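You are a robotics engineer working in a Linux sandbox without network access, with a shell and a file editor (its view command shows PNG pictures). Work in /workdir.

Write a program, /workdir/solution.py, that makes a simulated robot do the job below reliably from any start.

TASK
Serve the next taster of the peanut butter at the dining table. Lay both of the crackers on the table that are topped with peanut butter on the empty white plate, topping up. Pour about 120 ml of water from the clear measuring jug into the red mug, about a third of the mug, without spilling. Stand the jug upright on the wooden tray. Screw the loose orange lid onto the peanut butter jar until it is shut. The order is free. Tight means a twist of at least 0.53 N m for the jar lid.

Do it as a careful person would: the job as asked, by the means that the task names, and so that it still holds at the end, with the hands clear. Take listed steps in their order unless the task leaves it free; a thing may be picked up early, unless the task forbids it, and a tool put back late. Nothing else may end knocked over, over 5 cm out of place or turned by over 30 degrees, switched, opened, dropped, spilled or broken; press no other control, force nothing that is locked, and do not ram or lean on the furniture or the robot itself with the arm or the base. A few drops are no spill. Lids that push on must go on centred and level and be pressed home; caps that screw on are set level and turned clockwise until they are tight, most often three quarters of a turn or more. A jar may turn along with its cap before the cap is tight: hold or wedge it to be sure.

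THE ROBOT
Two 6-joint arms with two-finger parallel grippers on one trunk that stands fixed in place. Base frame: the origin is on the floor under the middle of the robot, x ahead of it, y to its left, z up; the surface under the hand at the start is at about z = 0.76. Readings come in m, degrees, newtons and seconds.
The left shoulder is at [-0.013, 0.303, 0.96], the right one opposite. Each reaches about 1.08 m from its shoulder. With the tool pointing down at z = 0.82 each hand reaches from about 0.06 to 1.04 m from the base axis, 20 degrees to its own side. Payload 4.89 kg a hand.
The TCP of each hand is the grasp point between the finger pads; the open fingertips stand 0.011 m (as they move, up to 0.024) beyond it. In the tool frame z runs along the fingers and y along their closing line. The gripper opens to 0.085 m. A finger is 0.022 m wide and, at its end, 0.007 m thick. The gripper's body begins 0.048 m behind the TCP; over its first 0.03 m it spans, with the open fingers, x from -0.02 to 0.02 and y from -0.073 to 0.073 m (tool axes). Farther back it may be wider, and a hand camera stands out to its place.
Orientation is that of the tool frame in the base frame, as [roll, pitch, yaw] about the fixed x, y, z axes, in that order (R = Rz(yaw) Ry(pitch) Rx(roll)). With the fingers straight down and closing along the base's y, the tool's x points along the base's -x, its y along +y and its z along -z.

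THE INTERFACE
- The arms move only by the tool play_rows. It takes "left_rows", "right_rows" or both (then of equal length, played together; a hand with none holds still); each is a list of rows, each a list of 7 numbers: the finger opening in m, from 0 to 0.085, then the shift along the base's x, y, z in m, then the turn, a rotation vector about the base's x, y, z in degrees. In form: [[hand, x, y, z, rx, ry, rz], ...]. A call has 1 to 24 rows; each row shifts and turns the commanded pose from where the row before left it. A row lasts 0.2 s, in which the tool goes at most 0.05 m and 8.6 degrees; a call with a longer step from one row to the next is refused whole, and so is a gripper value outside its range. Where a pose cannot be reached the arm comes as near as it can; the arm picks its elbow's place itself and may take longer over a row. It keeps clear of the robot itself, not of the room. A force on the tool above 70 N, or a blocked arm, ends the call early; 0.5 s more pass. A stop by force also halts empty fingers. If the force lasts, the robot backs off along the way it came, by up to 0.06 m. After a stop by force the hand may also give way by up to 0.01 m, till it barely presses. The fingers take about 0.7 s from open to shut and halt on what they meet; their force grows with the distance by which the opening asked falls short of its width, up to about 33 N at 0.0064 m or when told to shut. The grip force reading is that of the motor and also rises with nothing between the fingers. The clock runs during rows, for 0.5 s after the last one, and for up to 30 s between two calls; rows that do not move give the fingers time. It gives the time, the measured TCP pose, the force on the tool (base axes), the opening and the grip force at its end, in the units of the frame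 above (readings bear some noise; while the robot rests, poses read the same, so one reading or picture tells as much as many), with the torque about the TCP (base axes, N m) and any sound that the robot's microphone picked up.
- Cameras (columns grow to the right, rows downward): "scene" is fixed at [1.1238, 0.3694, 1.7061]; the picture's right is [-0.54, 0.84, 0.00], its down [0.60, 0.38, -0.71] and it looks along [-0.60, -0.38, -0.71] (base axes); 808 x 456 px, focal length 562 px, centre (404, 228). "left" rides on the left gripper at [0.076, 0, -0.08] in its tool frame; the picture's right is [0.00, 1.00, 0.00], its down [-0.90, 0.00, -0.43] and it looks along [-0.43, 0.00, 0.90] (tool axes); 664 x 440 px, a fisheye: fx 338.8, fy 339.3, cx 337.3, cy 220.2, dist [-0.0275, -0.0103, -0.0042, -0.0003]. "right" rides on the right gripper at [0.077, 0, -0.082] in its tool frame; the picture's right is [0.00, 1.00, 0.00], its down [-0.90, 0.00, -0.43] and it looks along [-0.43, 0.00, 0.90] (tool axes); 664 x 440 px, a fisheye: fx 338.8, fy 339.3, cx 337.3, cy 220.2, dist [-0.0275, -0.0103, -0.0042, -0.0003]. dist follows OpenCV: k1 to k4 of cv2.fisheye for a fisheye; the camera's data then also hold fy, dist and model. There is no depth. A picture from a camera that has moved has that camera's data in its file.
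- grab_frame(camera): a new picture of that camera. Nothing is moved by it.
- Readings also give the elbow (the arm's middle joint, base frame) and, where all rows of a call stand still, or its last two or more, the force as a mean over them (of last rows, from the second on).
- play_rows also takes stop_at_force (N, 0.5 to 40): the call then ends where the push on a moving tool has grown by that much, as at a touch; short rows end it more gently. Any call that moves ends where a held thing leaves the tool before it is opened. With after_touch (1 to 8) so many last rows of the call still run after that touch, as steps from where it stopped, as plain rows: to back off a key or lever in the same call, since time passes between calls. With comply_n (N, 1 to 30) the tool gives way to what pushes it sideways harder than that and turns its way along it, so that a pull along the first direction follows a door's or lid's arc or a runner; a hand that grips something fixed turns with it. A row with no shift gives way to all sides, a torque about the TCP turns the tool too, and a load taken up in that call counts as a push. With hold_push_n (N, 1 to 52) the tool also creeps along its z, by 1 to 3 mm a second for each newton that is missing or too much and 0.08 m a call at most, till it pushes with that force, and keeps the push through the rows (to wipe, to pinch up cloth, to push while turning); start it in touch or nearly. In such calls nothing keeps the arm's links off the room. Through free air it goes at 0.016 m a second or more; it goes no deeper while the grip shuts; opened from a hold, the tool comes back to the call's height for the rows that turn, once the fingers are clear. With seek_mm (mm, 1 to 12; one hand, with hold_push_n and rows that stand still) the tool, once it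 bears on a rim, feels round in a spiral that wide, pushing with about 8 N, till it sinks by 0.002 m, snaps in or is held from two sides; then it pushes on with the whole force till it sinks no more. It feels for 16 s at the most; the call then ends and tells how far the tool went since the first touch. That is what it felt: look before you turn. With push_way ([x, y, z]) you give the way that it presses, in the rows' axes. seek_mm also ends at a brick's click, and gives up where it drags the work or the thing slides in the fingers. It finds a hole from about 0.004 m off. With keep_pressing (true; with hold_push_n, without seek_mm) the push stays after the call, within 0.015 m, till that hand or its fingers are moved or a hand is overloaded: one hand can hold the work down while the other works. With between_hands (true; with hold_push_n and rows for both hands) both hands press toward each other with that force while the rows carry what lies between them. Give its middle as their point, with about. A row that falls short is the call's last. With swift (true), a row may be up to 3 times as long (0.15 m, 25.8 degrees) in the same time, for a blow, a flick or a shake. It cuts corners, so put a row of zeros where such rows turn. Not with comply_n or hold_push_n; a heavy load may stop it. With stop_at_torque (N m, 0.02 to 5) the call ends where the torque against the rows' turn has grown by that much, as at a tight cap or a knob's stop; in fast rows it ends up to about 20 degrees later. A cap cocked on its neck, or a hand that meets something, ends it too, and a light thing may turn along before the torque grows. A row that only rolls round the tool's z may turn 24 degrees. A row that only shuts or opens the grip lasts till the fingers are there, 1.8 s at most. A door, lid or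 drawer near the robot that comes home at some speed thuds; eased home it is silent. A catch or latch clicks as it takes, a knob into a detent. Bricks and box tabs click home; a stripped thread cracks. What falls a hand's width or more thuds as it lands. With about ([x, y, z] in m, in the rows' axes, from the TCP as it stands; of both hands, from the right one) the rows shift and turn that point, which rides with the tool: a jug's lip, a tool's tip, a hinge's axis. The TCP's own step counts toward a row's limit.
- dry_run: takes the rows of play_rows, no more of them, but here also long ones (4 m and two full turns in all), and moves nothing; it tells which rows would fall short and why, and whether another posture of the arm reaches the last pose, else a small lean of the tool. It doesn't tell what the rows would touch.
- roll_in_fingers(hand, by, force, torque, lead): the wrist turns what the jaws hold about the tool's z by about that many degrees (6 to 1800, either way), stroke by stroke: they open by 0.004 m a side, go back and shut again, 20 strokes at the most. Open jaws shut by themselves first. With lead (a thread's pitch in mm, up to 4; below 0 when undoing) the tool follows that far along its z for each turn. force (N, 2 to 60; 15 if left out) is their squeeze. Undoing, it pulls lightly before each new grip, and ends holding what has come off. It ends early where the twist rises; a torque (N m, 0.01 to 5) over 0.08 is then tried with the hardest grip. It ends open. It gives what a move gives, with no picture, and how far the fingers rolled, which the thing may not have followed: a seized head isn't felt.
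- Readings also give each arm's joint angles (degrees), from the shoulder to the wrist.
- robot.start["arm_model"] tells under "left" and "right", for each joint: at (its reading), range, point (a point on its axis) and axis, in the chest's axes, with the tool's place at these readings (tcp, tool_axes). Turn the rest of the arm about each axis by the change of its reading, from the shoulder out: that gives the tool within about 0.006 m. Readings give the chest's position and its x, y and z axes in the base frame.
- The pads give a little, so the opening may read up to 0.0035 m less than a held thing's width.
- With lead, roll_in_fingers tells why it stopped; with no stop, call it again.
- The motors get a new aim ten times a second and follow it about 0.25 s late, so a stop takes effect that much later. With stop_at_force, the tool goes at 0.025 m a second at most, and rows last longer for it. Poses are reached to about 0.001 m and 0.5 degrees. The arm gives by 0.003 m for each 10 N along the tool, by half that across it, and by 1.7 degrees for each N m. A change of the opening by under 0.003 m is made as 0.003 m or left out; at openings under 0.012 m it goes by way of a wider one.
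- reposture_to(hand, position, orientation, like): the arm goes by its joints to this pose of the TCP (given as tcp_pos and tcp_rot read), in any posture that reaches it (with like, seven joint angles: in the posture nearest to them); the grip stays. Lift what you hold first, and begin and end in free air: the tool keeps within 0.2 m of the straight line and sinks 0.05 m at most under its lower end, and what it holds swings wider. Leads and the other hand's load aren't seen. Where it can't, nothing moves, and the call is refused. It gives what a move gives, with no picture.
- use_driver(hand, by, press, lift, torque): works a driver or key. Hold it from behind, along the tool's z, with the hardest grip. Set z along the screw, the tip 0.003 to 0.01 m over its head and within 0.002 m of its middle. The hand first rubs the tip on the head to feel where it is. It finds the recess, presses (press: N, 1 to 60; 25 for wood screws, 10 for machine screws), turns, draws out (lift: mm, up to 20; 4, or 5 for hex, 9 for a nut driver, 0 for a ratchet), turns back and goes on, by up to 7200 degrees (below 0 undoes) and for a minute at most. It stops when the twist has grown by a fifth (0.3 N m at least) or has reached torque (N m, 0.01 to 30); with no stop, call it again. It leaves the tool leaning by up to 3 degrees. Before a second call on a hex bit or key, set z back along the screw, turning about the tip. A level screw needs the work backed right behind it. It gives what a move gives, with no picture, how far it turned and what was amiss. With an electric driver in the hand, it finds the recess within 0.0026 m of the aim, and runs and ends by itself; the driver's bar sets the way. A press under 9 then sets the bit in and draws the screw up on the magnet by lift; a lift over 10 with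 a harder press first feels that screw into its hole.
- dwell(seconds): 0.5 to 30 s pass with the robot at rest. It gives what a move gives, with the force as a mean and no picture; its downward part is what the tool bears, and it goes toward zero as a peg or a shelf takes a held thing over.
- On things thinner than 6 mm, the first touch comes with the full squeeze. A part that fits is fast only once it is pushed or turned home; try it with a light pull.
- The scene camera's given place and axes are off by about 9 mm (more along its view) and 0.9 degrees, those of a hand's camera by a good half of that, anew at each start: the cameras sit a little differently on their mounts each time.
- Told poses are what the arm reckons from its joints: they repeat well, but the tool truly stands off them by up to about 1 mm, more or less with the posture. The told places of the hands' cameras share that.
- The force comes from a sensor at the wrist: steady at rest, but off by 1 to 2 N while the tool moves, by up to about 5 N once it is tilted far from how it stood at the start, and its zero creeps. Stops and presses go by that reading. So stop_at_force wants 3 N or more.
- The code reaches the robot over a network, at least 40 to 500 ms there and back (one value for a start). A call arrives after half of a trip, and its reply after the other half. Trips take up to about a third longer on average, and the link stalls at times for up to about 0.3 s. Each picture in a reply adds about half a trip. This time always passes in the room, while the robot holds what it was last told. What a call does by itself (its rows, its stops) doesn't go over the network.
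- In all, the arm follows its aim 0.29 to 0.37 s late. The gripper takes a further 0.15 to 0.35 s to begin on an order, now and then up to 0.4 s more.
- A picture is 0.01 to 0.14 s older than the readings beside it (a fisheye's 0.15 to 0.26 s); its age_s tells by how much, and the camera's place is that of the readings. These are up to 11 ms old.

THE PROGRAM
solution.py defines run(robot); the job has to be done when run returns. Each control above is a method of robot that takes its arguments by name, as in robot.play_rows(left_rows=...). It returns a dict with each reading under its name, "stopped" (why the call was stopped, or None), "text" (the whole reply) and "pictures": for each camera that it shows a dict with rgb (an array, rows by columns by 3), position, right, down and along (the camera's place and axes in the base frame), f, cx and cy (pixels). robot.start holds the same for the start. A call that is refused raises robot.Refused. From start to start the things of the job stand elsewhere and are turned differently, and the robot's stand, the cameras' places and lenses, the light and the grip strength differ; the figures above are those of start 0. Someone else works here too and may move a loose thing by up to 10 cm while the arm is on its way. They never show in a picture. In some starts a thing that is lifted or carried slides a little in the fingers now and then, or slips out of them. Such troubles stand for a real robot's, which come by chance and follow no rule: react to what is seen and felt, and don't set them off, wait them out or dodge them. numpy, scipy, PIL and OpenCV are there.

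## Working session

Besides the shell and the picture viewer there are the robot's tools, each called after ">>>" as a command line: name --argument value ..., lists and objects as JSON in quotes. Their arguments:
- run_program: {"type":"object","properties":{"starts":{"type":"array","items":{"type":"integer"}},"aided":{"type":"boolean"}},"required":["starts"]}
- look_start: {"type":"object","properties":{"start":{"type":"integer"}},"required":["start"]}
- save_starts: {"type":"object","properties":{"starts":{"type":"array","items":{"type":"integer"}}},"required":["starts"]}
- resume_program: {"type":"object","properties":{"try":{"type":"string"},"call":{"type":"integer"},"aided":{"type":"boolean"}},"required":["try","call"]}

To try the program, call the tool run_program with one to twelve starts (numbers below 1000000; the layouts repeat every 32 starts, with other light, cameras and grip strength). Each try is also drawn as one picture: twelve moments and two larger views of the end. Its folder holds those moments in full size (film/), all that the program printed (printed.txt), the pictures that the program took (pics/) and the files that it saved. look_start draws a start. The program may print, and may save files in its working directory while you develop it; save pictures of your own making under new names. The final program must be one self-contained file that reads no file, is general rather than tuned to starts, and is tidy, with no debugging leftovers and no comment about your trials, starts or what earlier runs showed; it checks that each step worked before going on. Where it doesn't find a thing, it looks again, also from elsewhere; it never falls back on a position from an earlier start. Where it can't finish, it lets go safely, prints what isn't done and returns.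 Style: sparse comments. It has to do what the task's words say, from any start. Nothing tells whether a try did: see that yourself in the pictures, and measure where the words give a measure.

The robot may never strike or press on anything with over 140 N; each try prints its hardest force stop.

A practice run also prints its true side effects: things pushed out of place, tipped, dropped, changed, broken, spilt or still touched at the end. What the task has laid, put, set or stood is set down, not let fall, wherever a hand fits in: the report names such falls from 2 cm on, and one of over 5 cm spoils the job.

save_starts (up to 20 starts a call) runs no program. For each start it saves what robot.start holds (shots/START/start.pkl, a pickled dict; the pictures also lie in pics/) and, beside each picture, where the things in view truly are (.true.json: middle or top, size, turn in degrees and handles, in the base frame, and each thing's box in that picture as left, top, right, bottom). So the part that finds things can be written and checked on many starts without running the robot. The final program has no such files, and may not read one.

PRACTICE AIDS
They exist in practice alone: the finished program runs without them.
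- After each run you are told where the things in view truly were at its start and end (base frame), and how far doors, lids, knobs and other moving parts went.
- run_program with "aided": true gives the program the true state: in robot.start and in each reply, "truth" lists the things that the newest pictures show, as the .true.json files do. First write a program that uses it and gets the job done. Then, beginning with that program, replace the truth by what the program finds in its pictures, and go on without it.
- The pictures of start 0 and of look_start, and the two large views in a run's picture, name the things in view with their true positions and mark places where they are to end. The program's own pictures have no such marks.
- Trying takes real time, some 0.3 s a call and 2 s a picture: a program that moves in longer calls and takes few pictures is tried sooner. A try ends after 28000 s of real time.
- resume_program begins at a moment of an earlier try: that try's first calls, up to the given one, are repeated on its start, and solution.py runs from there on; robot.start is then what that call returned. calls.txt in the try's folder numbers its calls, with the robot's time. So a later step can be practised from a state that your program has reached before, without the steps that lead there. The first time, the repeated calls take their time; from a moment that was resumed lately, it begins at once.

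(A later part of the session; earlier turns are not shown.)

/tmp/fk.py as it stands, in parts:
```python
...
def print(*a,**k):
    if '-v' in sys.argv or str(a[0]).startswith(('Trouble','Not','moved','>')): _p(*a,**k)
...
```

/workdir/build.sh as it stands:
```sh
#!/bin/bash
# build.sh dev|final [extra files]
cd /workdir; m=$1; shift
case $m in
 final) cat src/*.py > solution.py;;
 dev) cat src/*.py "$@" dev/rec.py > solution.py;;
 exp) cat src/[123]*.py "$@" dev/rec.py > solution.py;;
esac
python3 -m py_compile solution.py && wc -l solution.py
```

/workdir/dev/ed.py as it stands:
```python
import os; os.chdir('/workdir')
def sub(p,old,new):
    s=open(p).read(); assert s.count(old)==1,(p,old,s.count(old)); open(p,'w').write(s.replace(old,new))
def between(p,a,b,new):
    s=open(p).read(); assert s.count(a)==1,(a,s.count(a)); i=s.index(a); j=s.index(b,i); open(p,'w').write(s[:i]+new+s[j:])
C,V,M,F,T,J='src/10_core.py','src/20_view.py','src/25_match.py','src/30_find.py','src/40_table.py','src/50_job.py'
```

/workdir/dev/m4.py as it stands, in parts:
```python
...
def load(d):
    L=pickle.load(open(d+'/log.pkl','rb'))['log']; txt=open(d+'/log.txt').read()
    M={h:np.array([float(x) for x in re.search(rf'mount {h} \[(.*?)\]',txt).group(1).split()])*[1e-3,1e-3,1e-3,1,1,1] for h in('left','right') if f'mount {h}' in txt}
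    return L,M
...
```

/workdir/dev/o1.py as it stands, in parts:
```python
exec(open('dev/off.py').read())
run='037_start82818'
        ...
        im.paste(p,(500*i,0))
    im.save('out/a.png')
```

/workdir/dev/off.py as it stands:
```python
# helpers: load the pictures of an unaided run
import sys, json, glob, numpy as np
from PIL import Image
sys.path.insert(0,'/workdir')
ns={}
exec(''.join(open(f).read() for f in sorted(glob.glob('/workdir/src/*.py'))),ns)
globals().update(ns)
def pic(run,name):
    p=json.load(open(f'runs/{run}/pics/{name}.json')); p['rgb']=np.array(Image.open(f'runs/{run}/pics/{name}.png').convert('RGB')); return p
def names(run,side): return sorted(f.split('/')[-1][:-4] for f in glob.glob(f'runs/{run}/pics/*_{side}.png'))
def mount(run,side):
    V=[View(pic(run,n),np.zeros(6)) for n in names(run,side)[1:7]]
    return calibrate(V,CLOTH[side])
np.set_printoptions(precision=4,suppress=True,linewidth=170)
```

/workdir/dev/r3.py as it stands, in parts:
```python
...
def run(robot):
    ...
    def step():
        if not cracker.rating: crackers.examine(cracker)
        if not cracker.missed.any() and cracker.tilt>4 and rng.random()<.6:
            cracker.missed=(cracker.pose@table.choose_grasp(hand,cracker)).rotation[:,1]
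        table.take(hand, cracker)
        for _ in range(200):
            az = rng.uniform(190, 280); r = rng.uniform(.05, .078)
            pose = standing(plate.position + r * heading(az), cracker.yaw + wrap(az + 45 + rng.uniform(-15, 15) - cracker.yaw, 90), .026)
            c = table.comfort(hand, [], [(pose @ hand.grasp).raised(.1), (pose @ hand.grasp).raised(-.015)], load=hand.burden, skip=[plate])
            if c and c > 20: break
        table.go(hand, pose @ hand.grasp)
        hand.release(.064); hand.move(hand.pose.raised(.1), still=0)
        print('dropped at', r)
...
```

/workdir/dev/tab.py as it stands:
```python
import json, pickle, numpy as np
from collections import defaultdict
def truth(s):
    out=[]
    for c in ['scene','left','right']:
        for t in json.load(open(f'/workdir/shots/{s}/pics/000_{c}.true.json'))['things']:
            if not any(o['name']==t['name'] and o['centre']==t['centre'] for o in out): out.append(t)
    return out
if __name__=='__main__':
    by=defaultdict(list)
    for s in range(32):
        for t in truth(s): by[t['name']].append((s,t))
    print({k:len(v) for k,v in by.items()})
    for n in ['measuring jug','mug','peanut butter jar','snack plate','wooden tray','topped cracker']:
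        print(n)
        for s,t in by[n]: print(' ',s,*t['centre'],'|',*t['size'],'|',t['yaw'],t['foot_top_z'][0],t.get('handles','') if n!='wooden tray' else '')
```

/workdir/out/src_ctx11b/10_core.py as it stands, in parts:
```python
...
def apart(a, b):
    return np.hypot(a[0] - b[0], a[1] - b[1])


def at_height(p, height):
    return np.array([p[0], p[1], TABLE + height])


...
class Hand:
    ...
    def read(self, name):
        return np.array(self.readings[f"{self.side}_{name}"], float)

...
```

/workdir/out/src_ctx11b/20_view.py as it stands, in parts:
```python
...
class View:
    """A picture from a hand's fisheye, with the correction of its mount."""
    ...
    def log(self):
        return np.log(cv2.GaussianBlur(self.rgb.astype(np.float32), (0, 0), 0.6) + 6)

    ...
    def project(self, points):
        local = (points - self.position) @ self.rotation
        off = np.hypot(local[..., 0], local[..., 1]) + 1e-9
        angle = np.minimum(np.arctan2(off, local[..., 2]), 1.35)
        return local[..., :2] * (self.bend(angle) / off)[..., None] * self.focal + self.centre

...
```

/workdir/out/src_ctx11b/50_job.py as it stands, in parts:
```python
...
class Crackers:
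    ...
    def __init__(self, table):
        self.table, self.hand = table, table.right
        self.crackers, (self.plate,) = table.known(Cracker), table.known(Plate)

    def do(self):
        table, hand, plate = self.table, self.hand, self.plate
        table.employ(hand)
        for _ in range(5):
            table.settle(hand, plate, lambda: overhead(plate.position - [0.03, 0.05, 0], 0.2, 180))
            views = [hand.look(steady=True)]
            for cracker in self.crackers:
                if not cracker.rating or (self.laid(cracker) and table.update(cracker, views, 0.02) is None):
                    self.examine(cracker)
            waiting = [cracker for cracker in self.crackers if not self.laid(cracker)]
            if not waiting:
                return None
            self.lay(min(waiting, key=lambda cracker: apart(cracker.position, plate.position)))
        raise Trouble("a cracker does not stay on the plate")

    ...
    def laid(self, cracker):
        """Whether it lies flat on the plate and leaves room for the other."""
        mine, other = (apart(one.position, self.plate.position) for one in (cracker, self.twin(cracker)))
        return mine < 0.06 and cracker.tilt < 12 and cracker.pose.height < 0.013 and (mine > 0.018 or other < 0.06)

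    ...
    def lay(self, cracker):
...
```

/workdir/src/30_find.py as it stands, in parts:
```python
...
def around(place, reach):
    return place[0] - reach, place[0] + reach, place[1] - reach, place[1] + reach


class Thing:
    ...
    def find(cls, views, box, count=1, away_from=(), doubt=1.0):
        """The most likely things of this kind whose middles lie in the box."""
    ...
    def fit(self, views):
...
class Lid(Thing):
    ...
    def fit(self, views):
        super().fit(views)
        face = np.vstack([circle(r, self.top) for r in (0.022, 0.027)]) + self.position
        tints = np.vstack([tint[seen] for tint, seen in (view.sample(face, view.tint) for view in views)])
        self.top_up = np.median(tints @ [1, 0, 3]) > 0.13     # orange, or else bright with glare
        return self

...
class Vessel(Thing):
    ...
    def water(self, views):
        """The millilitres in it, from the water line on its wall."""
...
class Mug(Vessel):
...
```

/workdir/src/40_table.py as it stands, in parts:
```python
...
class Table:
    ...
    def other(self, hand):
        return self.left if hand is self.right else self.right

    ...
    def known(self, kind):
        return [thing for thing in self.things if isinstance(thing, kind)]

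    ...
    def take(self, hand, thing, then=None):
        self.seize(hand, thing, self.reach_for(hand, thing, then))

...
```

>>> run_program --starts '[82818,76253,80192]' --aided true

```text
start 82818: the program ran to its end; ended at 889 s after 478 calls; force stops 0; side effects: none; picture: runs/041_start82818/film.png
truly, at the start (base frame, m): topped cracker middle [0.506, -0.384, 0.762], turned -168.0 degrees; snack plate middle [0.62, -0.13, 0.77], turned -180.0 degrees; topped cracker middle [0.507, -0.283, 0.762], turned -48.0 degrees; measuring jug middle [0.328, -0.265, 0.832], turned 59.0 degrees; mug middle [0.301, 0.04, 0.807], turned 31.0 degrees; wooden tray middle [0.438, 0.353, 0.791], turned -95.0 degrees; peanut butter jar middle [0.621, -0.447, 0.808], turned -141.0 degrees; pine cone middle [0.629, -0.759, 0.943], turned -160.0 degrees; teaspoon middle [0.705, 0.035, 0.767], turned -85.0 degrees; mini pumpkin middle [0.39, -0.778, 0.957], turned -160.0 degrees; pepper shaker cap middle [0.603, -0.732, 0.864], turned -180.0 degrees; teaspoon middle [0.762, 0.04, 0.767], turned -92.0 degrees; salt shaker cap middle [0.663, -0.732, 0.864], turned -180.0 degrees; mug middle [0.685, 0.205, 0.807], turned 150.0 degrees; peanut butter dollop middle [0.505, -0.384, 0.769]; frozen button middle [0.443, -0.724, 0.837], slid to -0.0 (shut 0.0, open 0.002)
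truly, at the end (base frame, m): topped cracker middle [0.506, -0.384, 0.762], turned -168.0 degrees; snack plate middle [0.619, -0.13, 0.77], turned -179.0 degrees; topped cracker middle [0.583, -0.184, 0.776], turned 11.0 degrees; measuring jug middle [0.328, -0.265, 0.832], turned 59.0 degrees; mug middle [0.301, 0.04, 0.807], turned 31.0 degrees; wooden tray middle [0.438, 0.353, 0.791], turned -95.0 degrees; peanut butter jar middle [0.621, -0.447, 0.808], turned -141.0 degrees; brew button middle [0.82, -0.712, 1.02], slid to -0.0 (shut 0.0, open 0.002); pine cone middle [0.629, -0.759, 0.943], turned -160.0 degrees; tasting card middle [0.67, -0.368, 0.76], its own corners [[0.766, -0.321, 0.76], [0.597, -0.29, 0.76], [0.574, -0.414, 0.76], [0.743, -0.445, 0.76]], 100% lying open; peanut butter dollop middle [0.505, -0.384, 0.769]
truly, parts that move: frozen button slides from 0 (shut) to 2 (open) mm: -0 at the start, -0 to -0 on the way, -0 at the end; stop button slides from 0 (shut) to 2 (open) mm: -0 at the start, -0 to -0 on the way, -0 at the end; reheat button slides from 0 (shut) to 2 (open) mm: -0 at the start, -0 to -0 on the way, -0 at the end; strong button slides from 0 (shut) to 2 (open) mm: -0 at the start, -0 to -0 on the way, -0 at the end; brew button slides from 0 (shut) to 2 (open) mm: -0 at the start, -0 to -0 on the way, -0 at the end; browning dial turns from 0 (shut) to 250 (open) degrees: 100 at the start, 100 to 100 on the way, 100 at the end
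77 Trouble: the cracker is not squarely between the fingers
124 Trouble: the cracker slipped out of the right hand
218 Trouble: the cracker is not squarely between the fingers
241 Trouble: the cracker slipped out of the right hand
263 Trouble: the cracker is not squarely between the fingers
333 Trouble: the cracker is not squarely between the fingers
356 Trouble: the cracker slipped out of the right hand
426 Trouble: the cracker is not squarely between the fingers

start 76253: the program ran to its end; ended at 905 s after 453 calls; force stops 0; side effects: none; picture: runs/041_start76253/film.png
truly, at the start (base frame, m): topped cracker middle [0.514, -0.326, 0.762], turned 11.0 degrees; snack plate middle [0.62, -0.03, 0.77], turned 180.0 degrees; topped cracker middle [0.559, -0.411, 0.762], turned 77.0 degrees; measuring jug middle [0.325, -0.259, 0.832], turned -77.0 degrees; mug middle [0.438, 0.079, 0.807], turned 131.0 degrees; wooden tray middle [0.391, 0.389, 0.791], turned 18.0 degrees; peanut butter jar middle [0.675, -0.455, 0.808], turned -151.0 degrees; mini pumpkin middle [0.39, -0.678, 0.957], turned -160.0 degrees; frozen button middle [0.443, -0.624, 0.837], slid to -0.0 (shut 0.0, open 0.002); pine cone middle [0.629, -0.659, 0.943], turned -160.0 degrees; browning dial middle [0.37, -0.607, 0.809], turned to 100.0 degrees (shut 0.0, open 250.0); reheat button middle [0.443, -0.624, 0.813], slid to -0.0 (shut 0.0, open 0.002); peanut butter dollop middle [0.515, -0.326, 0.769]; peanut butter dollop middle [0.558, -0.412, 0.768]; pepper shaker cap middle [0.603, -0.632, 0.864], turned 180.0 degrees; cancel button middle [0.443, -0.624, 0.789], slid to -0.0 (shut 0.0, open 0.002)
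truly, at the end (base frame, m): topped cracker middle [0.58, -0.061, 0.773], turned -6.0 degrees; snack plate middle [0.619, -0.03, 0.77], turned -179.0 degrees; topped cracker middle [0.559, -0.411, 0.762], turned 77.0 degrees; measuring jug middle [0.325, -0.259, 0.832], turned -77.0 degrees; mug middle [0.438, 0.079, 0.807], turned 131.0 degrees; wooden tray middle [0.391, 0.389, 0.791], turned 18.0 degrees; peanut butter jar middle [0.675, -0.455, 0.808], turned -151.0 degrees; brew button middle [0.82, -0.612, 1.02], slid to -0.0 (shut 0.0, open 0.002); pine cone middle [0.629, -0.659, 0.943], turned -160.0 degrees; pepper shaker cap middle [0.603, -0.632, 0.864], turned 180.0 degrees; salt shaker cap middle [0.663, -0.632, 0.864], turned 180.0 degrees; coffee maker lid middle [0.842, -0.747, 1.103], turned to -0.0 degrees (shut 0.0, open 100.0); painted pumpkin middle [0.592, -0.768, 0.983], turned 180.0 degrees; mini pumpkin middle [0.39, -0.678, 0.957], turned -160.0 degrees; vinegar cruet cap middle [0.605, -0.692, 0.864], turned 180.0 degrees; peanut butter dollop middle [0.558, -0.412, 0.768]
truly, parts that move: frozen button slides from 0 (shut) to 2 (open) mm: -0 at the start, -0 to -0 on the way, -0 at the end; browning dial turns from 0 (shut) to 250 (open) degrees: 100 at the start, 100 to 100 on the way, 100 at the end; reheat button slides from 0 (shut) to 2 (open) mm: -0 at the start, -0 to -0 on the way, -0 at the end; cancel button slides from 0 (shut) to 2 (open) mm: -0 at the start, -0 to -0 on the way, -0 at the end; brew button slides from 0 (shut) to 2 (open) mm: -0 at the start, -0 to -0 on the way, -0 at the end; coffee maker lid turns from 0 (shut) to 100 (open) degrees: -0 at the start, -0 to -0 on the way, -0 at the end
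109 Trouble: the cracker is not squarely between the fingers
137 Trouble: the cracker slipped out of the right hand
221 Trouble: the cracker slipped out of the right hand
247 Trouble: the cracker is not squarely between the fingers

start 80192: the program ran to its end; ended at 802 s after 393 calls; force stops 0; side effects: none; picture: runs/041_start80192/film.png
truly, at the start (base frame, m): topped cracker middle [0.564, -0.432, 0.762], turned -31.0 degrees; snack plate middle [0.62, -0.08, 0.77], turned -180.0 degrees; topped cracker middle [0.503, -0.284, 0.762], turned 75.0 degrees; measuring jug middle [0.404, -0.119, 0.832], turned 58.0 degrees; mug middle [0.263, 0.11, 0.807], turned -115.0 degrees; wooden tray middle [0.335, 0.376, 0.791], turned -95.0 degrees; peanut butter jar middle [0.778, -0.453, 0.808], turned 126.0 degrees; mini pumpkin middle [0.39, -0.728, 0.957], turned -160.0 degrees; peanut butter dollop middle [0.565, -0.432, 0.769]; frozen button middle [0.443, -0.674, 0.837], slid to -0.0 (shut 0.0, open 0.002); peanut butter dollop middle [0.502, -0.285, 0.768]; browning dial middle [0.371, -0.656, 0.809], turned to 100.0 degrees (shut 0.0, open 250.0); reheat button middle [0.443, -0.674, 0.813], slid to -0.0 (shut 0.0, open 0.002); pine cone middle [0.629, -0.709, 0.943], turned -160.0 degrees; pepper shaker cap middle [0.603, -0.682, 0.864], turned -180.0 degrees; cancel button middle [0.443, -0.674, 0.789], slid to -0.0 (shut 0.0, open 0.002)
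truly, at the end (base frame, m): topped cracker middle [0.564, -0.432, 0.762], turned -31.0 degrees; snack plate middle [0.62, -0.08, 0.77], turned -180.0 degrees; topped cracker middle [0.561, -0.096, 0.775], turned 59.0 degrees; measuring jug middle [0.404, -0.119, 0.832], turned 58.0 degrees; mug middle [0.263, 0.11, 0.807], turned -115.0 degrees; wooden tray middle [0.335, 0.376, 0.791], turned -95.0 degrees; peanut butter jar middle [0.778, -0.453, 0.808], turned 126.0 degrees; brew button middle [0.82, -0.662, 1.02], slid to -0.0 (shut 0.0, open 0.002); pine cone middle [0.629, -0.709, 0.943], turned -160.0 degrees; pepper shaker cap middle [0.603, -0.682, 0.864], turned -180.0 degrees; salt shaker cap middle [0.663, -0.682, 0.864], turned -180.0 degrees; peanut butter dollop middle [0.565, -0.432, 0.769]; coffee maker lid middle [0.842, -0.796, 1.103], turned to -0.0 degrees (shut 0.0, open 100.0)
truly, parts that move: frozen button slides from 0 (shut) to 2 (open) mm: -0 at the start, -0 to -0 on the way, -0 at the end; browning dial turns from 0 (shut) to 250 (open) degrees: 100 at the start, 100 to 100 on the way, 100 at the end; reheat button slides from 0 (shut) to 2 (open) mm: -0 at the start, -0 to -0 on the way, -0 at the end; cancel button slides from 0 (shut) to 2 (open) mm: -0 at the start, -0 to -0 on the way, -0 at the end; brew button slides from 0 (shut) to 2 (open) mm: -0 at the start, -0 to -0 on the way, -0 at the end; stop button slides from 0 (shut) to 2 (open) mm: -0 at the start, -0 to -0 on the way, -0 at the end; coffee maker lid turns from 0 (shut) to 100 (open) degrees: -0 at the start, -0 to -0 on the way, -0 at the end
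77 Trouble: the cracker is not squarely between the fingers
99 Trouble: the cracker is not squarely between the fingers
122 Trouble: the cracker slipped out of the right hand
241 Trouble: the cracker slipped out of the right hand
```

```bash
cd /workdir && for d in runs/041_*; do echo $d; grep -h "enter\|shut\|Trouble\|Not done" $d/log.txt | cut -c13-170 | awk '/^enter/{printf "\n%s",$0;next}{printf " |%s",$0}' | sed 's/Trouble: the cracker//; s/None//; s/  */ /g' | cut -c1-175; echo; done
```

```text
runs/041_start76253

enter d 313 tilt 0 rel 31 clos -59 roll 0 off [ 0.5 -0.3 -0.5] w 0.0544 F [-0.1 0.2 -0.1] | shut 0.0529 3.7 [ 0. -0.3 0.4] 
enter d 76 tilt 17 rel -33 clos 58 roll -9 off [ 0.1 0.7 -1. ] w 0.0551 F [-1. 0.4 1. ] | shut 0.0533 4.5 [-1.7 1.2 0.3] 
enter d 49 tilt 11 rel -42 clos -42 roll 11 off [-0.4 0.2 -4. ] w 0.0548 F [-0.6 1.6 1.3] | shut 0.0514 1.6 [-0.7 1.5 0.8] | is not squarely between the fingers
enter d 49 tilt 10 rel -41 clos 50 roll -5 off [-0. 0.6 -2. ] w 0.0548 F [-0.7 0.7 1.3] | shut 0.0522 3.2 [-0.9 1.3 3.9] | slipped out of the right hand
enter d 49 tilt 10 rel -42 clos 48 roll -1 off [ 0.4 1.2 -1.4] w 0.0548 F [-1.6 0. -0.4] | shut 0.0533 5.6 [-1.3 0.6 0.2] 
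enter d 49 tilt 10 rel 42 clos -48 roll 10 off [-0.3 0.8 -2.4] w 0.0548 F [-1. -0.1 -0.5] | shut 0.0533 5.3 [-0.7 0. -0.3] 
enter d 70 tilt 13 rel -38 clos -38 roll 10 off [-0.8 0.7 -1.7] w 0.0551 F [-2.6 0.3 3.3] | shut 0.0529 4.3 [-2.5 0.6 2.8] | slipped out of the right hand
enter d 62 tilt 16 rel 34 clos 34 roll 16 off [-0.6 -0.7 -3.4] w 0.0551 F [-1.8 1. 1.2] | shut 0.0496 2.3 [-1.8 1.9 1.6] | is not squarely between the fingers
enter d 63 tilt 12 rel 32 clos -58 roll 5 off [-0.1 0.2 -0.7] w 0.0548 F [-1.9 -0.2 0.6] | shut 0.0533 5.5 [-1.6 0.3 0.7] 
enter d 59 tilt 15 rel 43 clos 43 roll -15 off [ 0.2 0.4 -3.3] w 0.0548 F [-1.8 0.3 0.5] | shut 0.0525 3.5 [-1.6 1.1 0.6] 
enter d 74 tilt 16 rel -34 clos -35 roll 12 off [-0.3 0.3 -1.4] w 0.0551 F [-0.9 -0.5 0. ] | shut 0.0533 4.3 [-1.5 -0.3 0. ] 
enter d 71 tilt 15 rel -33 clos -34 roll 12 off [-0.7 0.2 -1.3] w 0.0548 F [-1.8 0.7 1.8] | shut 0.0533 4.9 [-2. 0.4 2.4] 
enter d 66 tilt 11 rel 42 clos 43 roll 8 off [ 0.1 -0. -1.1] w 0.0548 F [-2.3 -1.3 1.1] | shut 0.0533 4.9 [-1.8 -0.9 1.6] 
enter d 63 tilt 16 rel -33 clos 57 roll 1 off [ 0.5 0.3 -2.6] w 0.0548 F [-0.9 -1.1 2.4] | shut 0.0533 4.9 [-0.9 -1.2 2.4] 
enter d 64 tilt 14 rel -38 clos 52 roll 4 off [-0.4 0.1 -2.1] w 0.0548 F [-1.3 -1. 2.1] | shut 0.0529 5.0 [-1.4 -0.9 2.2] 

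runs/041_start80192

enter d 235 tilt 0 rel 16 clos 16 roll 0 off [-0.1 -0. 0.2] w 0.0543 F [-0.6 0. 0.2] | shut 0.0532 5.3 [-0.5 -0.1 0. ] 
enter d 48 tilt 11 rel -31 clos 59 roll 11 off [ 0.4 -0.3 -3.6] w 0.0547 F [-0.4 -0.7 2.9] | shut 0.0511 0.7 [-1.4 0.7 3.5] | is not squarely between the fingers
enter d 47 tilt 8 rel -30 clos -30 roll 0 off [ 0.2 -0.7 -3.6] w 0.0543 F [-0.3 -0.6 1.1] | shut 0.0503 2.5 [-1. -1.1 4.7] | is not squarely between the fingers
enter d 45 tilt 9 rel -30 clos 60 roll 8 off [ 0.8 -0.5 -3.1] w 0.0547 F [-0.7 -0.6 1.7] | shut 0.0528 4.2 [-0.6 -0.6 2. ] | slipped out of the right hand
enter d 45 tilt 9 rel -27 clos 63 roll 0 off [-0.3 0.3 0.7] w 0.0553 F [-0.8 -0.3 0.6] | shut 0.0532 4.6 [-0.6 -0.5 3.1] 
enter d 75 tilt 13 rel 33 clos -57 roll -7 off [-0. -0.7 -1. ] w 0.0547 F [-1. -0.1 1.8] | shut 0.0528 4.0 [-0.8 -0.3 3.1] 
enter d 53 tilt 12 rel 36 clos -55 roll -12 off [ 0.3 -0.3 -1.3] w 0.0547 F [-0.7 -0.1 0. ] | shut 0.0532 4.0 [-0.7 -0.4 0. ] 
enter d 73 tilt 15 rel 38 clos 39 roll -11 off [-0.2 -0.2 -0.9] w 0.0553 F [ 0. -1. 1.5] | shut 0.0528 5.7 [-0.8 -0.8 2.8] 
enter d 75 tilt 14 rel 37 clos -54 roll -7 off [ 0.6 -0.1 -1.7] w 0.0553 F [-0.6 -0.3 1.2] | shut 0.0532 3.6 [-1. -0.9 2. ] | slipped out of the right hand
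enter d 75 tilt 13 rel 37 clos 38 roll -10 off [-0.3 -0.5 -0.5] w 0.0547 F [-1. -1.7 3.4] | shut 0.0528 3.2 [-0.7 -0.9 3. ] 
enter d 50 tilt 10 rel -39 clos 51 roll 1 off [-0.1 -0.4 -1.5] w 0.0547 F [ 0.1 -0.7 1. ] | shut 0.0532 5.7 [-0.9 -0.6 2.4] 
enter d 65 tilt 12 rel 35 clos 36 roll -10 off [-0.8 0.3 -0.6] w 0.0553 F [-0.4 0.1 1.7] | shut 0.0532 3.4 [ 0.2 -1.8 2.3] 
enter d 66 tilt 13 rel -35 clos -35 roll -10 off [-0.5 -0.3 -0.9] w 0.0547 F [-0.3 -0.9 0.2] | shut 0.0532 3.0 [-0.3 -0.9 0.2] 
enter d 69 tilt 12 rel -43 clos -43 roll -9 off [-0.1 -0. -0.9] w 0.0553 F [-0.8 -0.8 2.3] | shut 0.0532 5.8 [-0.5 -1.2 3.1] 
enter d 49 tilt 10 rel -42 clos -42 roll 9 off [ 0.1 -0.6 -2. ] w 0.0553 F [ 0.7 -1.2 1.8] | shut 0.0532 3.7 [-0.9 -1.2 2.6] 

runs/041_start82818

enter d 189 tilt 0 rel -10 clos -10 roll 0 off [0.2 0.4 0.5] w 0.0544 F [ 0. -0.5 0.1] | shut 0.0528 11.3 [-0.4 -0.1 0.6] 
enter d 48 tilt 11 rel -32 clos 58 roll 11 off [-0. 0.2 -4.1] w 0.0544 F [-0.4 -0.4 0.7] | shut 0.0516 1.2 [-0.7 0.4 1.8] | is not squarely between the fingers
enter d 47 tilt 11 rel -33 clos -34 roll -1 off [ 0. 0.7 -2.1] w 0.0544 F [-0.7 -0.5 0.6] | shut 0.0528 7.9 [-0.4 -0.4 1. ] 
enter d 55 tilt 9 rel -40 clos 50 roll 9 off [ 0.3 -0.1 -2. ] w 0.0548 F [-1. 0. 2.6] | shut 0.0532 7.9 [-0.3 -0.8 2. ] | slipped out of the right hand
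enter d 56 tilt 12 rel -41 clos 49 roll 12 off [-0.8 -0.4 -2.5] w 0.0548 F [-0.3 -0.8 2.8] | shut 0.0532 7.8 [-0.8 -0.3 1.6] 
enter d 73 tilt 14 rel -42 clos -43 roll -11 off [ 0.2 -0.2 -0.5] w 0.0548 F [-0.9 -0.4 2.2] | shut 0.0532 8.4 [-0.7 0.7 3.7] 
enter d 63 tilt 14 rel 40 clos 41 roll -10 off [-0.9 0.2 -0.9] w 0.0548 F [-0.2 0.8 0.3] | shut 0.0532 8.1 [-0.2 0.3 0.5] 
enter d 69 tilt 15 rel -35 clos -36 roll -13 off [ 0.2 0.2 -2.3] w 0.0544 F [-0.3 -0.2 0.6] | shut 0.0512 2.3 [0.4 0.3 2.2] | is not squarely between the fingers
enter d 65 tilt 14 rel -27 clos 63 roll -5 off [-0.5 -0.4 0.3] w 0.0552 F [ 0. -0.2 0.2] | shut 0.0528 5.9 [-0.3 0.3 0.8] | slipped out of the right hand
enter d 56 tilt 13 rel -29 clos -29 roll -13 off [-0.5 0. -3. ] w 0.0552 F [0. 0.5 0.3] | shut 0.0512 0.9 [0.7 0.2 0.1] | is not squarely between the fingers
enter d 56 tilt 11 rel -28 clos 63 roll -6 off [ 0.7 0.5 -0.2] w 0.0544 F [0. 1.3 1.9] | shut 0.0532 8.5 [0.6 2.2 3.6] 
enter d 65 tilt 12 rel -37 clos -38 roll -9 off [-0.2 0.3 -0.8] w 0.0548 F [-0.9 0.5 2.2] | shut 0.0528 8.0 [-0.5 0.9 1.1] 
enter d 51 tilt 11 rel -37 clos 53 roll -11 off [-0.1 0.1 -3.4] w 0.0544 F [-0.5 -0.1 1.1] | shut 0.0508 0.2 [-0.4 0.8 0.9] | is not squarely between the fingers
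enter d 51 tilt 11 rel -37 clos -37 roll 0 off [-0.1 -0.7 -4.5] w 0.0548 F [-0.5 0.3 1.7] | shut 0.0528 7.4 [-1.3 -0.2 3.3] | slipped out of the right hand
enter d 47 tilt 9 rel -32 clos 58 roll -9 off [ 0.4 0. -3.4] w 0.0552 F [-0.1 -0.5 2.2] | shut 0.052 3.3 [-0.4 0.1 2.1] 
enter d 66 tilt 13 rel -38 clos 53 roll -7 off [0.3 0.3 0.2] w 0.0552 F [-0.6 0.3 0.1] | shut 0.0532 7.0 [-0.4 0.1 0.8] 
enter d 54 tilt 10 rel -33 clos -34 roll -9 off [ 0.5 -0.1 -1.8] w 0.0548 F [-0.3 0.2 1.9] | shut 0.0512 1.5 [0.5 0.3 2.4] | is not squarely between the fingers
enter d 51 tilt 11 rel -32 clos 58 roll -2 off [ 0.1 0.5 -0. ] w 0.0544 F [-0.6 -0.1 -0.3] | shut 0.0532 5.9 [0.5 1.8 1.5] 
enter d 47 tilt 8 rel 26 clos 26 roll -8 off [ 0.3 -0.9 -2.4] w 0.0548 F [-0.9 0.5 1.8] | shut 0.0528 7.1 [-0.7 -0.3 2.6] 
```

```bash
cd /workdir && python3 - <<'E'
exec(open('dev/ed.py').read())
sub(J,'''        self.crackers, (self.plate,) = table.known(Cracker), table.known(Plate)
''','''        self.crackers, (self.plate,) = table.known(Cracker), table.known(Plate)
        self.tries = dict.fromkeys(self.crackers, 0)
''')
sub(J,'''            self.lay(min(waiting, key=lambda cracker: apart(cracker.position, plate.position)))
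''','''            self.lay(min(waiting, key=lambda one: (self.tries[one] // 5, apart(one.position, plate.position))))
''')
sub(J,'''        """Whether it lies flat on the plate and leaves room for the other."""''','''        """Whether it lies wholly on the plate, its middle over the floor, and leaves room for the other."""''')
sub(J,'cracker.tilt < 12 and','cracker.tilt < 16 and')
sub(J,'''        table.take(hand, cracker)
        tool =''','''        self.tries[cracker] += 1
        table.take(hand, cracker)
        tool =''')
E
cat > dev/u1.py <<'E'
# u1.py RUN : from the pictures of unaided runs: water in the mug, cracker close-ups at the end
exec(open('dev/off.py').read())
import re
for d in sorted(glob.glob(f'runs/{sys.argv[1]}_*')):
    run=d.split('/')[1]; m=mount(run,'left'); N=names(run,'left')[7:]
    V=[View(pic(run,n),m) for n in N]
    found=Mug.find([View(pic(run,n),m) for n in names(run,'left')[1:7]],Mug.zone)
    mug=found[0]; W=[]
    for n,v in zip(N,V):
        if abs(v.position[2]-1.03)<.012 and apart(v.position,mug.position)<.14: W.append((n,v))
    mug.fit([W[-1][1]])
    ml=[mug.water([v]) for n,v in W]
    print(run,len(W),[None if x is None else round(x) for x in ml[-5:]],W[-1][0])
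E
python3 dev/u1.py 037
```

```text
037_start71001 19 [109, 115, 118, 127, 122] 165_left
037_start72314 22 [110, 115, 118, 120, 113] 193_left
037_start73627 18 [None, 109, 114, 123, 120] 158_left
037_start74940 23 [125, 130, 132, 138, 137] 174_left
037_start76253 18 [95, 98, 110, 114, 113] 150_left
037_start77566 21 [101, 108, 115, 117, 114] 163_left
037_start78879 22 [116, 117, 119, 126, 122] 171_left
037_start80192 22 [114, 112, 113, 122, 126] 172_left
037_start81505 21 [107, 110, 115, 121, 118] 188_leftTraceback (most recent call last):
  File "/workdir/dev/u1.py", line 11, in <module>
    mug.fit([W[-1][1]])
             ~^^^^
IndexError: list index out of range
```

```bash
cd /workdir && cat > dev/u1.py <<'E'
# u1.py RUN : from the pictures of unaided runs: water in the mug
exec(open('dev/off.py').read())
ims=[]
for d in sorted(glob.glob(f'runs/{sys.argv[1]}_*')):
    run=d.split('/')[1]; m=mount(run,'left'); N=names(run,'left')[7:]
    V=[(n,View(pic(run,n),m)) for n in N]
    keys=[tuple(v.told[0].round(3)) for n,v in V]
    key=max(keys,key=keys.count); W=[x for x,k in zip(V,keys) if np.abs(np.subtract(k,key)).max()<.002]
    mug=max(Mug.find([W[0][1]],around(W[0][1].position,.16),2),key=lambda t:t.rating)
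    ml=[mug.water([v]) for n,v in W]
    print(run,mug.position[:2],[None if x is None else round(x) for x in ml[-(99 if len(sys.argv)>2 else 6):]],W[-1][0])
    v=W[-1][1]; c=v.project(at_height(mug.position,.07)).round()
    ims.append(Image.fromarray(v.rgb).crop((c[0]-90,c[1]-90,c[0]+90,c[1]+90)).resize((300,300),Image.BICUBIC))
im=Image.new('RGB',(1500,300*((len(ims)+4)//5)))
for i,p in enumerate(ims): im.paste(p,(300*(i%5),300*(i//5)))
im.save('out/a.png')
E
python3 dev/u1.py 037 all
```

```text
037_start71001 [0.4116 0.1753] [None, None, None, None, 37, 31, 43, 52, 63, 81, 82, 88, 93, 99, 108, 114, 116, 126, 122] 165_left
037_start72314 [0.2895 0.0415] [None, None, None, None, None, 36, 31, 34, 42, 51, 66, 73, 79, 83, 92, 94, 103, 110, 115, 118, 120, 114] 193_left
037_start73627 [0.3598 0.1095] [None, None, None, None, 35, 25, 37, 47, 63, 75, 81, 97, 100, None, 110, 114, 123, 121] 158_left
037_start74940 [0.4466 0.0915] [None, None, None, None, None, 27, 26, 35, 46, 53, 69, 80, 86, 91, 93, 99, 105, 113, 114, 118, 120, 124, 126] 174_left
037_start76253 [0.4487 0.0651] [None, None, None, None, None, None, None, None, 50, 70, 86, None, 90, 93, 91, 107, 123, 109] 150_left
037_start77566 [0.4408 0.042 ] [None, None, None, None, None, 38, 53, 42, 50, 60, 54, 69, 76, 85, 90, 96, 103, 110, 117, 119, 116] 163_left
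037_start78879 [0.3722 0.1766] [None, None, None, None, None, 33, 39, 44, 63, 77, 75, 77, 86, 91, 102, 105, 111, 116, 118, 119, 127, 123] 171_left
037_start80192 [0.2704 0.1256] [None, None, None, None, None, None, 38, 43, 58, 62, 74, 77, 81, 91, 99, 105, 107, 114, 114, 114, 122, 127] 172_left
037_start81505 [0.3478 0.0805] [None, None, None, None, 77, None, 50, 42, 46, 45, 55, 69, 83, 87, 93, 100, 108, 111, 116, 122, 119] 188_left
037_start82818 [0.286  0.0304] [None, None, None, None, None, 30, 66, 71, 56, 56, 65, 92, 79, 89, 87, 96, 102, 103, 114, 114, 118, 117, 116, 124, 119] 177_left
```

View /workdir/out/a.png

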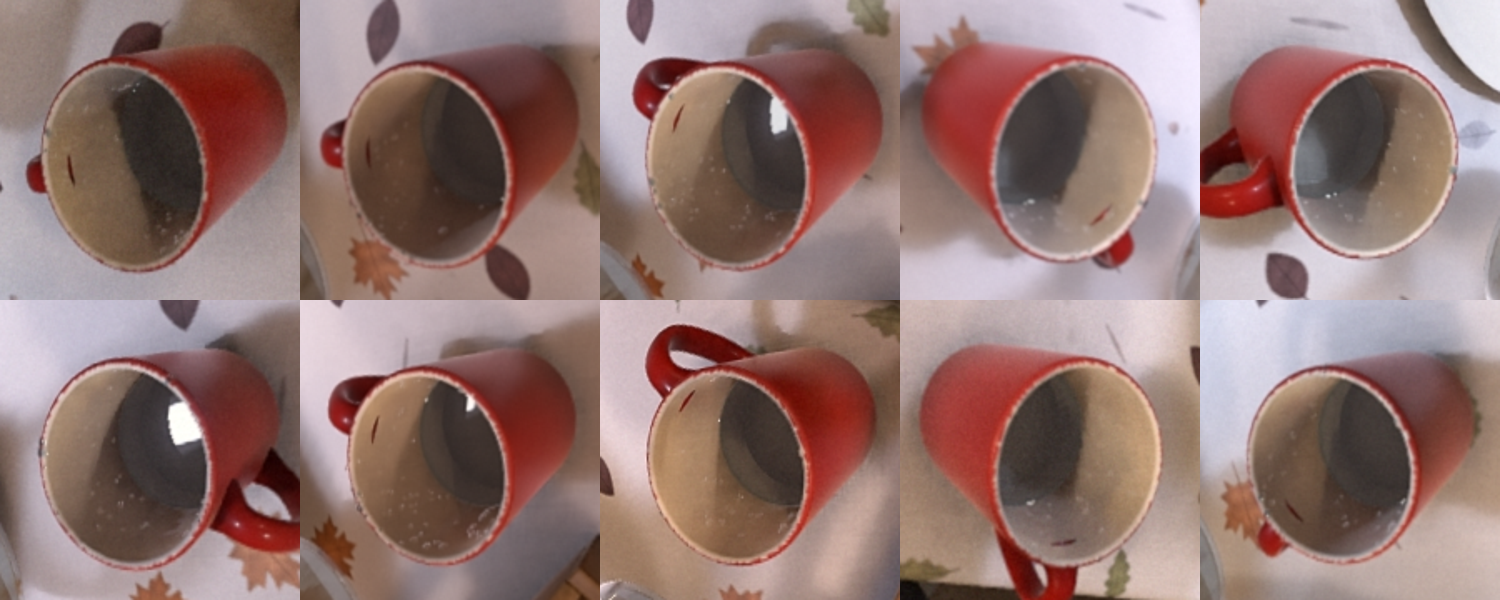

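```bash
cd /workdir && cat dev/all.sh; (time timeout 560 python3 dev/fake3.py 0 5 22 -s) 2>&1 | tail -12; ./build.sh dev
```

```text
cd /workdir; (python3 dev/fake3.py $(seq 0 15) "$@" > /tmp/f1.txt 2>&1 & python3 dev/fake3.py $(seq 16 31) "$@" > /tmp/f2.txt 2>&1; wait; cat /tmp/f1.txt /tmp/f2.txt | sed -e 's/time [0-9]* calls [0-9]* pics [0-9]*//' -e 's/ jar 0.0 0//' -e "s/[]',[]//g" | cut -c1-130 | uniq > /tmp/all.txt; grep -v -B0 '^> [0-9]' -A1 /tmp/all.txt | head -50; echo; grep '^> [0-9]' /tmp/all.txt | awk '{for(i=1;i<=NF;i++){if($i=="gap")g=$(i+1);if($i=="arms")a=$(i+1)} printf "%s:%s/%s ",$2,g,a}')
> block right fetch_lid seize move
Trouble: blocked
> block right fetch_lid hand_over move
Trouble: blocked
> 5 time 682 calls 335 pics 74 cpu 20 jar 0.0 0 E-r-169 w165 >91 E+r-90 w75 >149 pour 105 124 gap 0.015 take_jug arms 0.082 right ['pour', 'meter', 'tip']
> slip jar right haul set_down
Trouble: the jar slipped out of the right hand
> 22 time 546 calls 264 pics 65 cpu 12 jar 0.0 0 E-r146 w165 >121 pour -165 124 gap 0.016 take_jug arms 0.067 right ['pour', 'meter', 'tip']

real	0m51.563s
user	0m50.332s
sys	0m1.319s
2044 solution.py
```

>>> run_program --starts '[72314,81505]' --aided true

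```text
start 72314: the program ran to its end; ended at 670 s after 336 calls; force stops 0; side effects: none; picture: runs/042_start72314/film.png
truly, at the start (base frame, m): topped cracker middle [0.705, -0.443, 0.762], turned -19.0 degrees; snack plate middle [0.62, -0.08, 0.77], turned 180.0 degrees; topped cracker middle [0.471, -0.231, 0.762], turned 104.0 degrees; measuring jug middle [0.296, -0.183, 0.832], turned 30.0 degrees; mug middle [0.307, 0.037, 0.807], turned -14.0 degrees; wooden tray middle [0.409, 0.324, 0.791], turned 176.0 degrees; peanut butter jar middle [0.533, -0.427, 0.808], turned -54.0 degrees; pine cone middle [0.629, -0.709, 0.943], turned -160.0 degrees; brew button middle [0.82, -0.662, 1.02], slid to -0.0 (shut 0.0, open 0.002); pepper shaker cap middle [0.603, -0.682, 0.864], turned 180.0 degrees; salt shaker cap middle [0.663, -0.682, 0.864], turned 180.0 degrees; mini pumpkin middle [0.39, -0.728, 0.957], turned -160.0 degrees; painted pumpkin middle [0.592, -0.818, 0.983], turned 180.0 degrees; stop button middle [0.846, -0.661, 1.002], slid to -0.0 (shut 0.0, open 0.002); vinegar cruet cap middle [0.604, -0.742, 0.864], turned 180.0 degrees; oil cruet cap middle [0.665, -0.742, 0.864], turned 180.0 degrees
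truly, at the end (base frame, m): topped cracker middle [0.626, -0.112, 0.768], turned -79.0 degrees; snack plate middle [0.62, -0.08, 0.77], turned 180.0 degrees; topped cracker middle [0.61, -0.043, 0.768], turned -167.0 degrees; measuring jug middle [0.402, 0.326, 0.841], turned 12.0 degrees; mug middle [0.307, 0.037, 0.807], turned -14.0 degrees; wooden tray middle [0.409, 0.324, 0.791], turned 176.0 degrees; peanut butter jar middle [0.534, -0.428, 0.808], turned -55.0 degrees; jar lid middle [0.534, -0.428, 0.85], turned -144.0 degrees; brew button middle [0.82, -0.662, 1.02], slid to -0.0 (shut 0.0, open 0.002); pine cone middle [0.629, -0.709, 0.943], turned -160.0 degrees; pepper shaker cap middle [0.603, -0.682, 0.864], turned 180.0 degrees; salt shaker cap middle [0.663, -0.682, 0.864], turned 180.0 degrees; coffee maker lid middle [0.842, -0.797, 1.103], turned to -0.0 degrees (shut 0.0, open 100.0)
truly, parts that move: brew button slides from 0 (shut) to 2 (open) mm: -0 at the start, -0 to -0 on the way, -0 at the end; stop button slides from 0 (shut) to 2 (open) mm: -0 at the start, -0 to -0 on the way, -0 at the end; frozen button slides from 0 (shut) to 2 (open) mm: -0 at the start, -0 to -0 on the way, -0 at the end; strong button slides from 0 (shut) to 2 (open) mm: -0 at the start, -0 to -0 on the way, -0 at the end; coffee maker lid turns from 0 (shut) to 100 (open) degrees: -0 at the start, -0 to -0 on the way, -0 at the end; reheat button slides from 0 (shut) to 2 (open) mm: -0 at the start, -0 to -0 on the way, -0 at the end; cancel button slides from 0 (shut) to 2 (open) mm: -0 at the start, -0 to -0 on the way, -0 at the end; browning dial turns from 0 (shut) to 250 (open) degrees: 100 at the start, 100 to 100 on the way, 100 at the end
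128 served 114 az 195
259 served lid turned 266

start 81505: the program ran to its end; ended at 718 s after 380 calls; force stops 0; side effects: none; picture: runs/042_start81505/film.png
truly, at the start (base frame, m): topped cracker middle [0.559, -0.416, 0.762], turned 178.0 degrees; snack plate middle [0.67, -0.13, 0.77], turned -180.0 degrees; topped cracker middle [0.534, -0.294, 0.762], turned 80.0 degrees; measuring jug middle [0.337, -0.333, 0.832], turned -5.0 degrees; mug middle [0.331, 0.076, 0.807], turned -165.0 degrees; wooden tray middle [0.424, 0.364, 0.791], turned -39.0 degrees; peanut butter jar middle [0.835, -0.358, 0.808], turned -112.0 degrees; mini pumpkin middle [0.44, -0.778, 0.957], turned -160.0 degrees; frozen button middle [0.493, -0.724, 0.837], slid to -0.0 (shut 0.0, open 0.002); peanut butter dollop middle [0.558, -0.416, 0.769]; browning dial middle [0.421, -0.706, 0.809], turned to 100.0 degrees (shut 0.0, open 250.0); reheat button middle [0.493, -0.724, 0.813], slid to -0.0 (shut 0.0, open 0.002); pine cone middle [0.679, -0.759, 0.943], turned -160.0 degrees; silk flower bunch middle [0.424, -0.905, 1.049], turned 180.0 degrees; pepper shaker cap middle [0.653, -0.732, 0.864], turned -180.0 degrees; peanut butter dollop middle [0.533, -0.295, 0.768]
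truly, at the end (base frame, m): topped cracker middle [0.658, -0.158, 0.768], turned -113.0 degrees; snack plate middle [0.67, -0.13, 0.77], turned -180.0 degrees; topped cracker middle [0.681, -0.096, 0.768], turned 160.0 degrees; measuring jug middle [0.429, 0.37, 0.841], turned -119.0 degrees; mug middle [0.331, 0.076, 0.807], turned -165.0 degrees; wooden tray middle [0.424, 0.364, 0.791], turned -40.0 degrees; peanut butter jar middle [0.835, -0.359, 0.808], turned -123.0 degrees; jar lid middle [0.835, -0.359, 0.85], turned -95.0 degrees; brew button middle [0.87, -0.712, 1.02], slid to -0.0 (shut 0.0, open 0.002); pine cone middle [0.679, -0.759, 0.943], turned -160.0 degrees
truly, parts that move: frozen button slides from 0 (shut) to 2 (open) mm: -0 at the start, -0 to -0 on the way, -0 at the end; browning dial turns from 0 (shut) to 250 (open) degrees: 100 at the start, 100 to 100 on the way, 100 at the end; reheat button slides from 0 (shut) to 2 (open) mm: -0 at the start, -0 to -0 on the way, -0 at the end; brew button slides from 0 (shut) to 2 (open) mm: -0 at the start, -0 to -0 on the way, -0 at the end; cancel button slides from 0 (shut) to 2 (open) mm: -0 at the start, -0 to -0 on the way, -0 at the end
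137 served 121 az 105
302 served lid turned 277
```

```bash
cd /workdir && cat > dev/al.py <<'E'
# al.py unaided_run dev_run : where the call lists differ
import sys,pickle,difflib
def calls(r):
    L=[l.split() for l in open(f'runs/{r}/calls.txt') if l[0].isdigit()]
    t=[0]+[float(l[1]) for l in L]
    return [(l[3][0],round(b-a,1)) for l,a,b in zip(L,t,t[1:])]
A,B=calls(sys.argv[1]),calls(sys.argv[2]); L=pickle.load(open(f'runs/{sys.argv[2]}/log.pkl','rb'))['log']
import numpy as np
n,m=len(A),len(B); D=np.zeros((n+1,m+1)); D[:,0]=np.arange(n+1); D[0]=np.arange(m+1)
c=lambda a,b: 3 if a[0]!=b[0] else min(abs(a[1]-b[1])/1.5,1.2)
for i in range(n):
    for j in range(m): D[i+1,j+1]=min(D[i,j]+c(A[i],B[j]),D[i,j+1]+1,D[i+1,j]+1)
i,j=n,m; out=[]
while i and j:
    if np.isclose(D[i,j],D[i-1,j-1]+c(A[i-1],B[j-1])): i-=1;j-=1
    elif np.isclose(D[i,j],D[i-1,j]+1): i-=1; out.append((i+1,A[i],j,'/'.join(L[j-1]['stack'][1:6])))
    else: j-=1
last=None
for i,a,j,s in out[::-1]:
    if s!=last: print(f'\n{i} after dev {j} {s}:',end='')
    print(f' {a[0]}{a[1]}',end=''); last=s
print()
E
python3 dev/al.py 037_start72314 042_start72314; python3 dev/al.py 037_start81505 042_start81505
```

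```text
67 after dev 66 do/take_jug/g/seize/enter: p1.9 p2.0 p1.4 p2.3 p3.9 d1.3 g0.2 p2.5 d1.2 g0.3 p5.1 d1.3 g0.3 p2.0 p4.0 p1.8
106 after dev 89 do/g/pour/meter/look: g0.2 g0.4 p2.5 g0.2 g0.4 p2.3 g0.3 g0.4 p2.2
118 after dev 92 do/g/pour/meter/tip: g0.2 g0.4 p2.2 g0.3 g0.4 p2.3
152 after dev 120 do/g/pour/meter/look: g0.4 p2.1 g0.3
289 after dev 254 do/g/screw/g/stroke: p1.1 d1.2

56 after dev 55 do/take_jug/settle/go/move: d1.2 g0.3 p5.1 p4.2 p3.2 d1.2 g0.3 p2.3 p4.0 p1.8 p2.0 p1.4 p2.3 p2.0 p3.2 p3.2 p4.9
128 after dev 110 do/g/pour/meter/tip: g0.2 g0.4 p2.7
```

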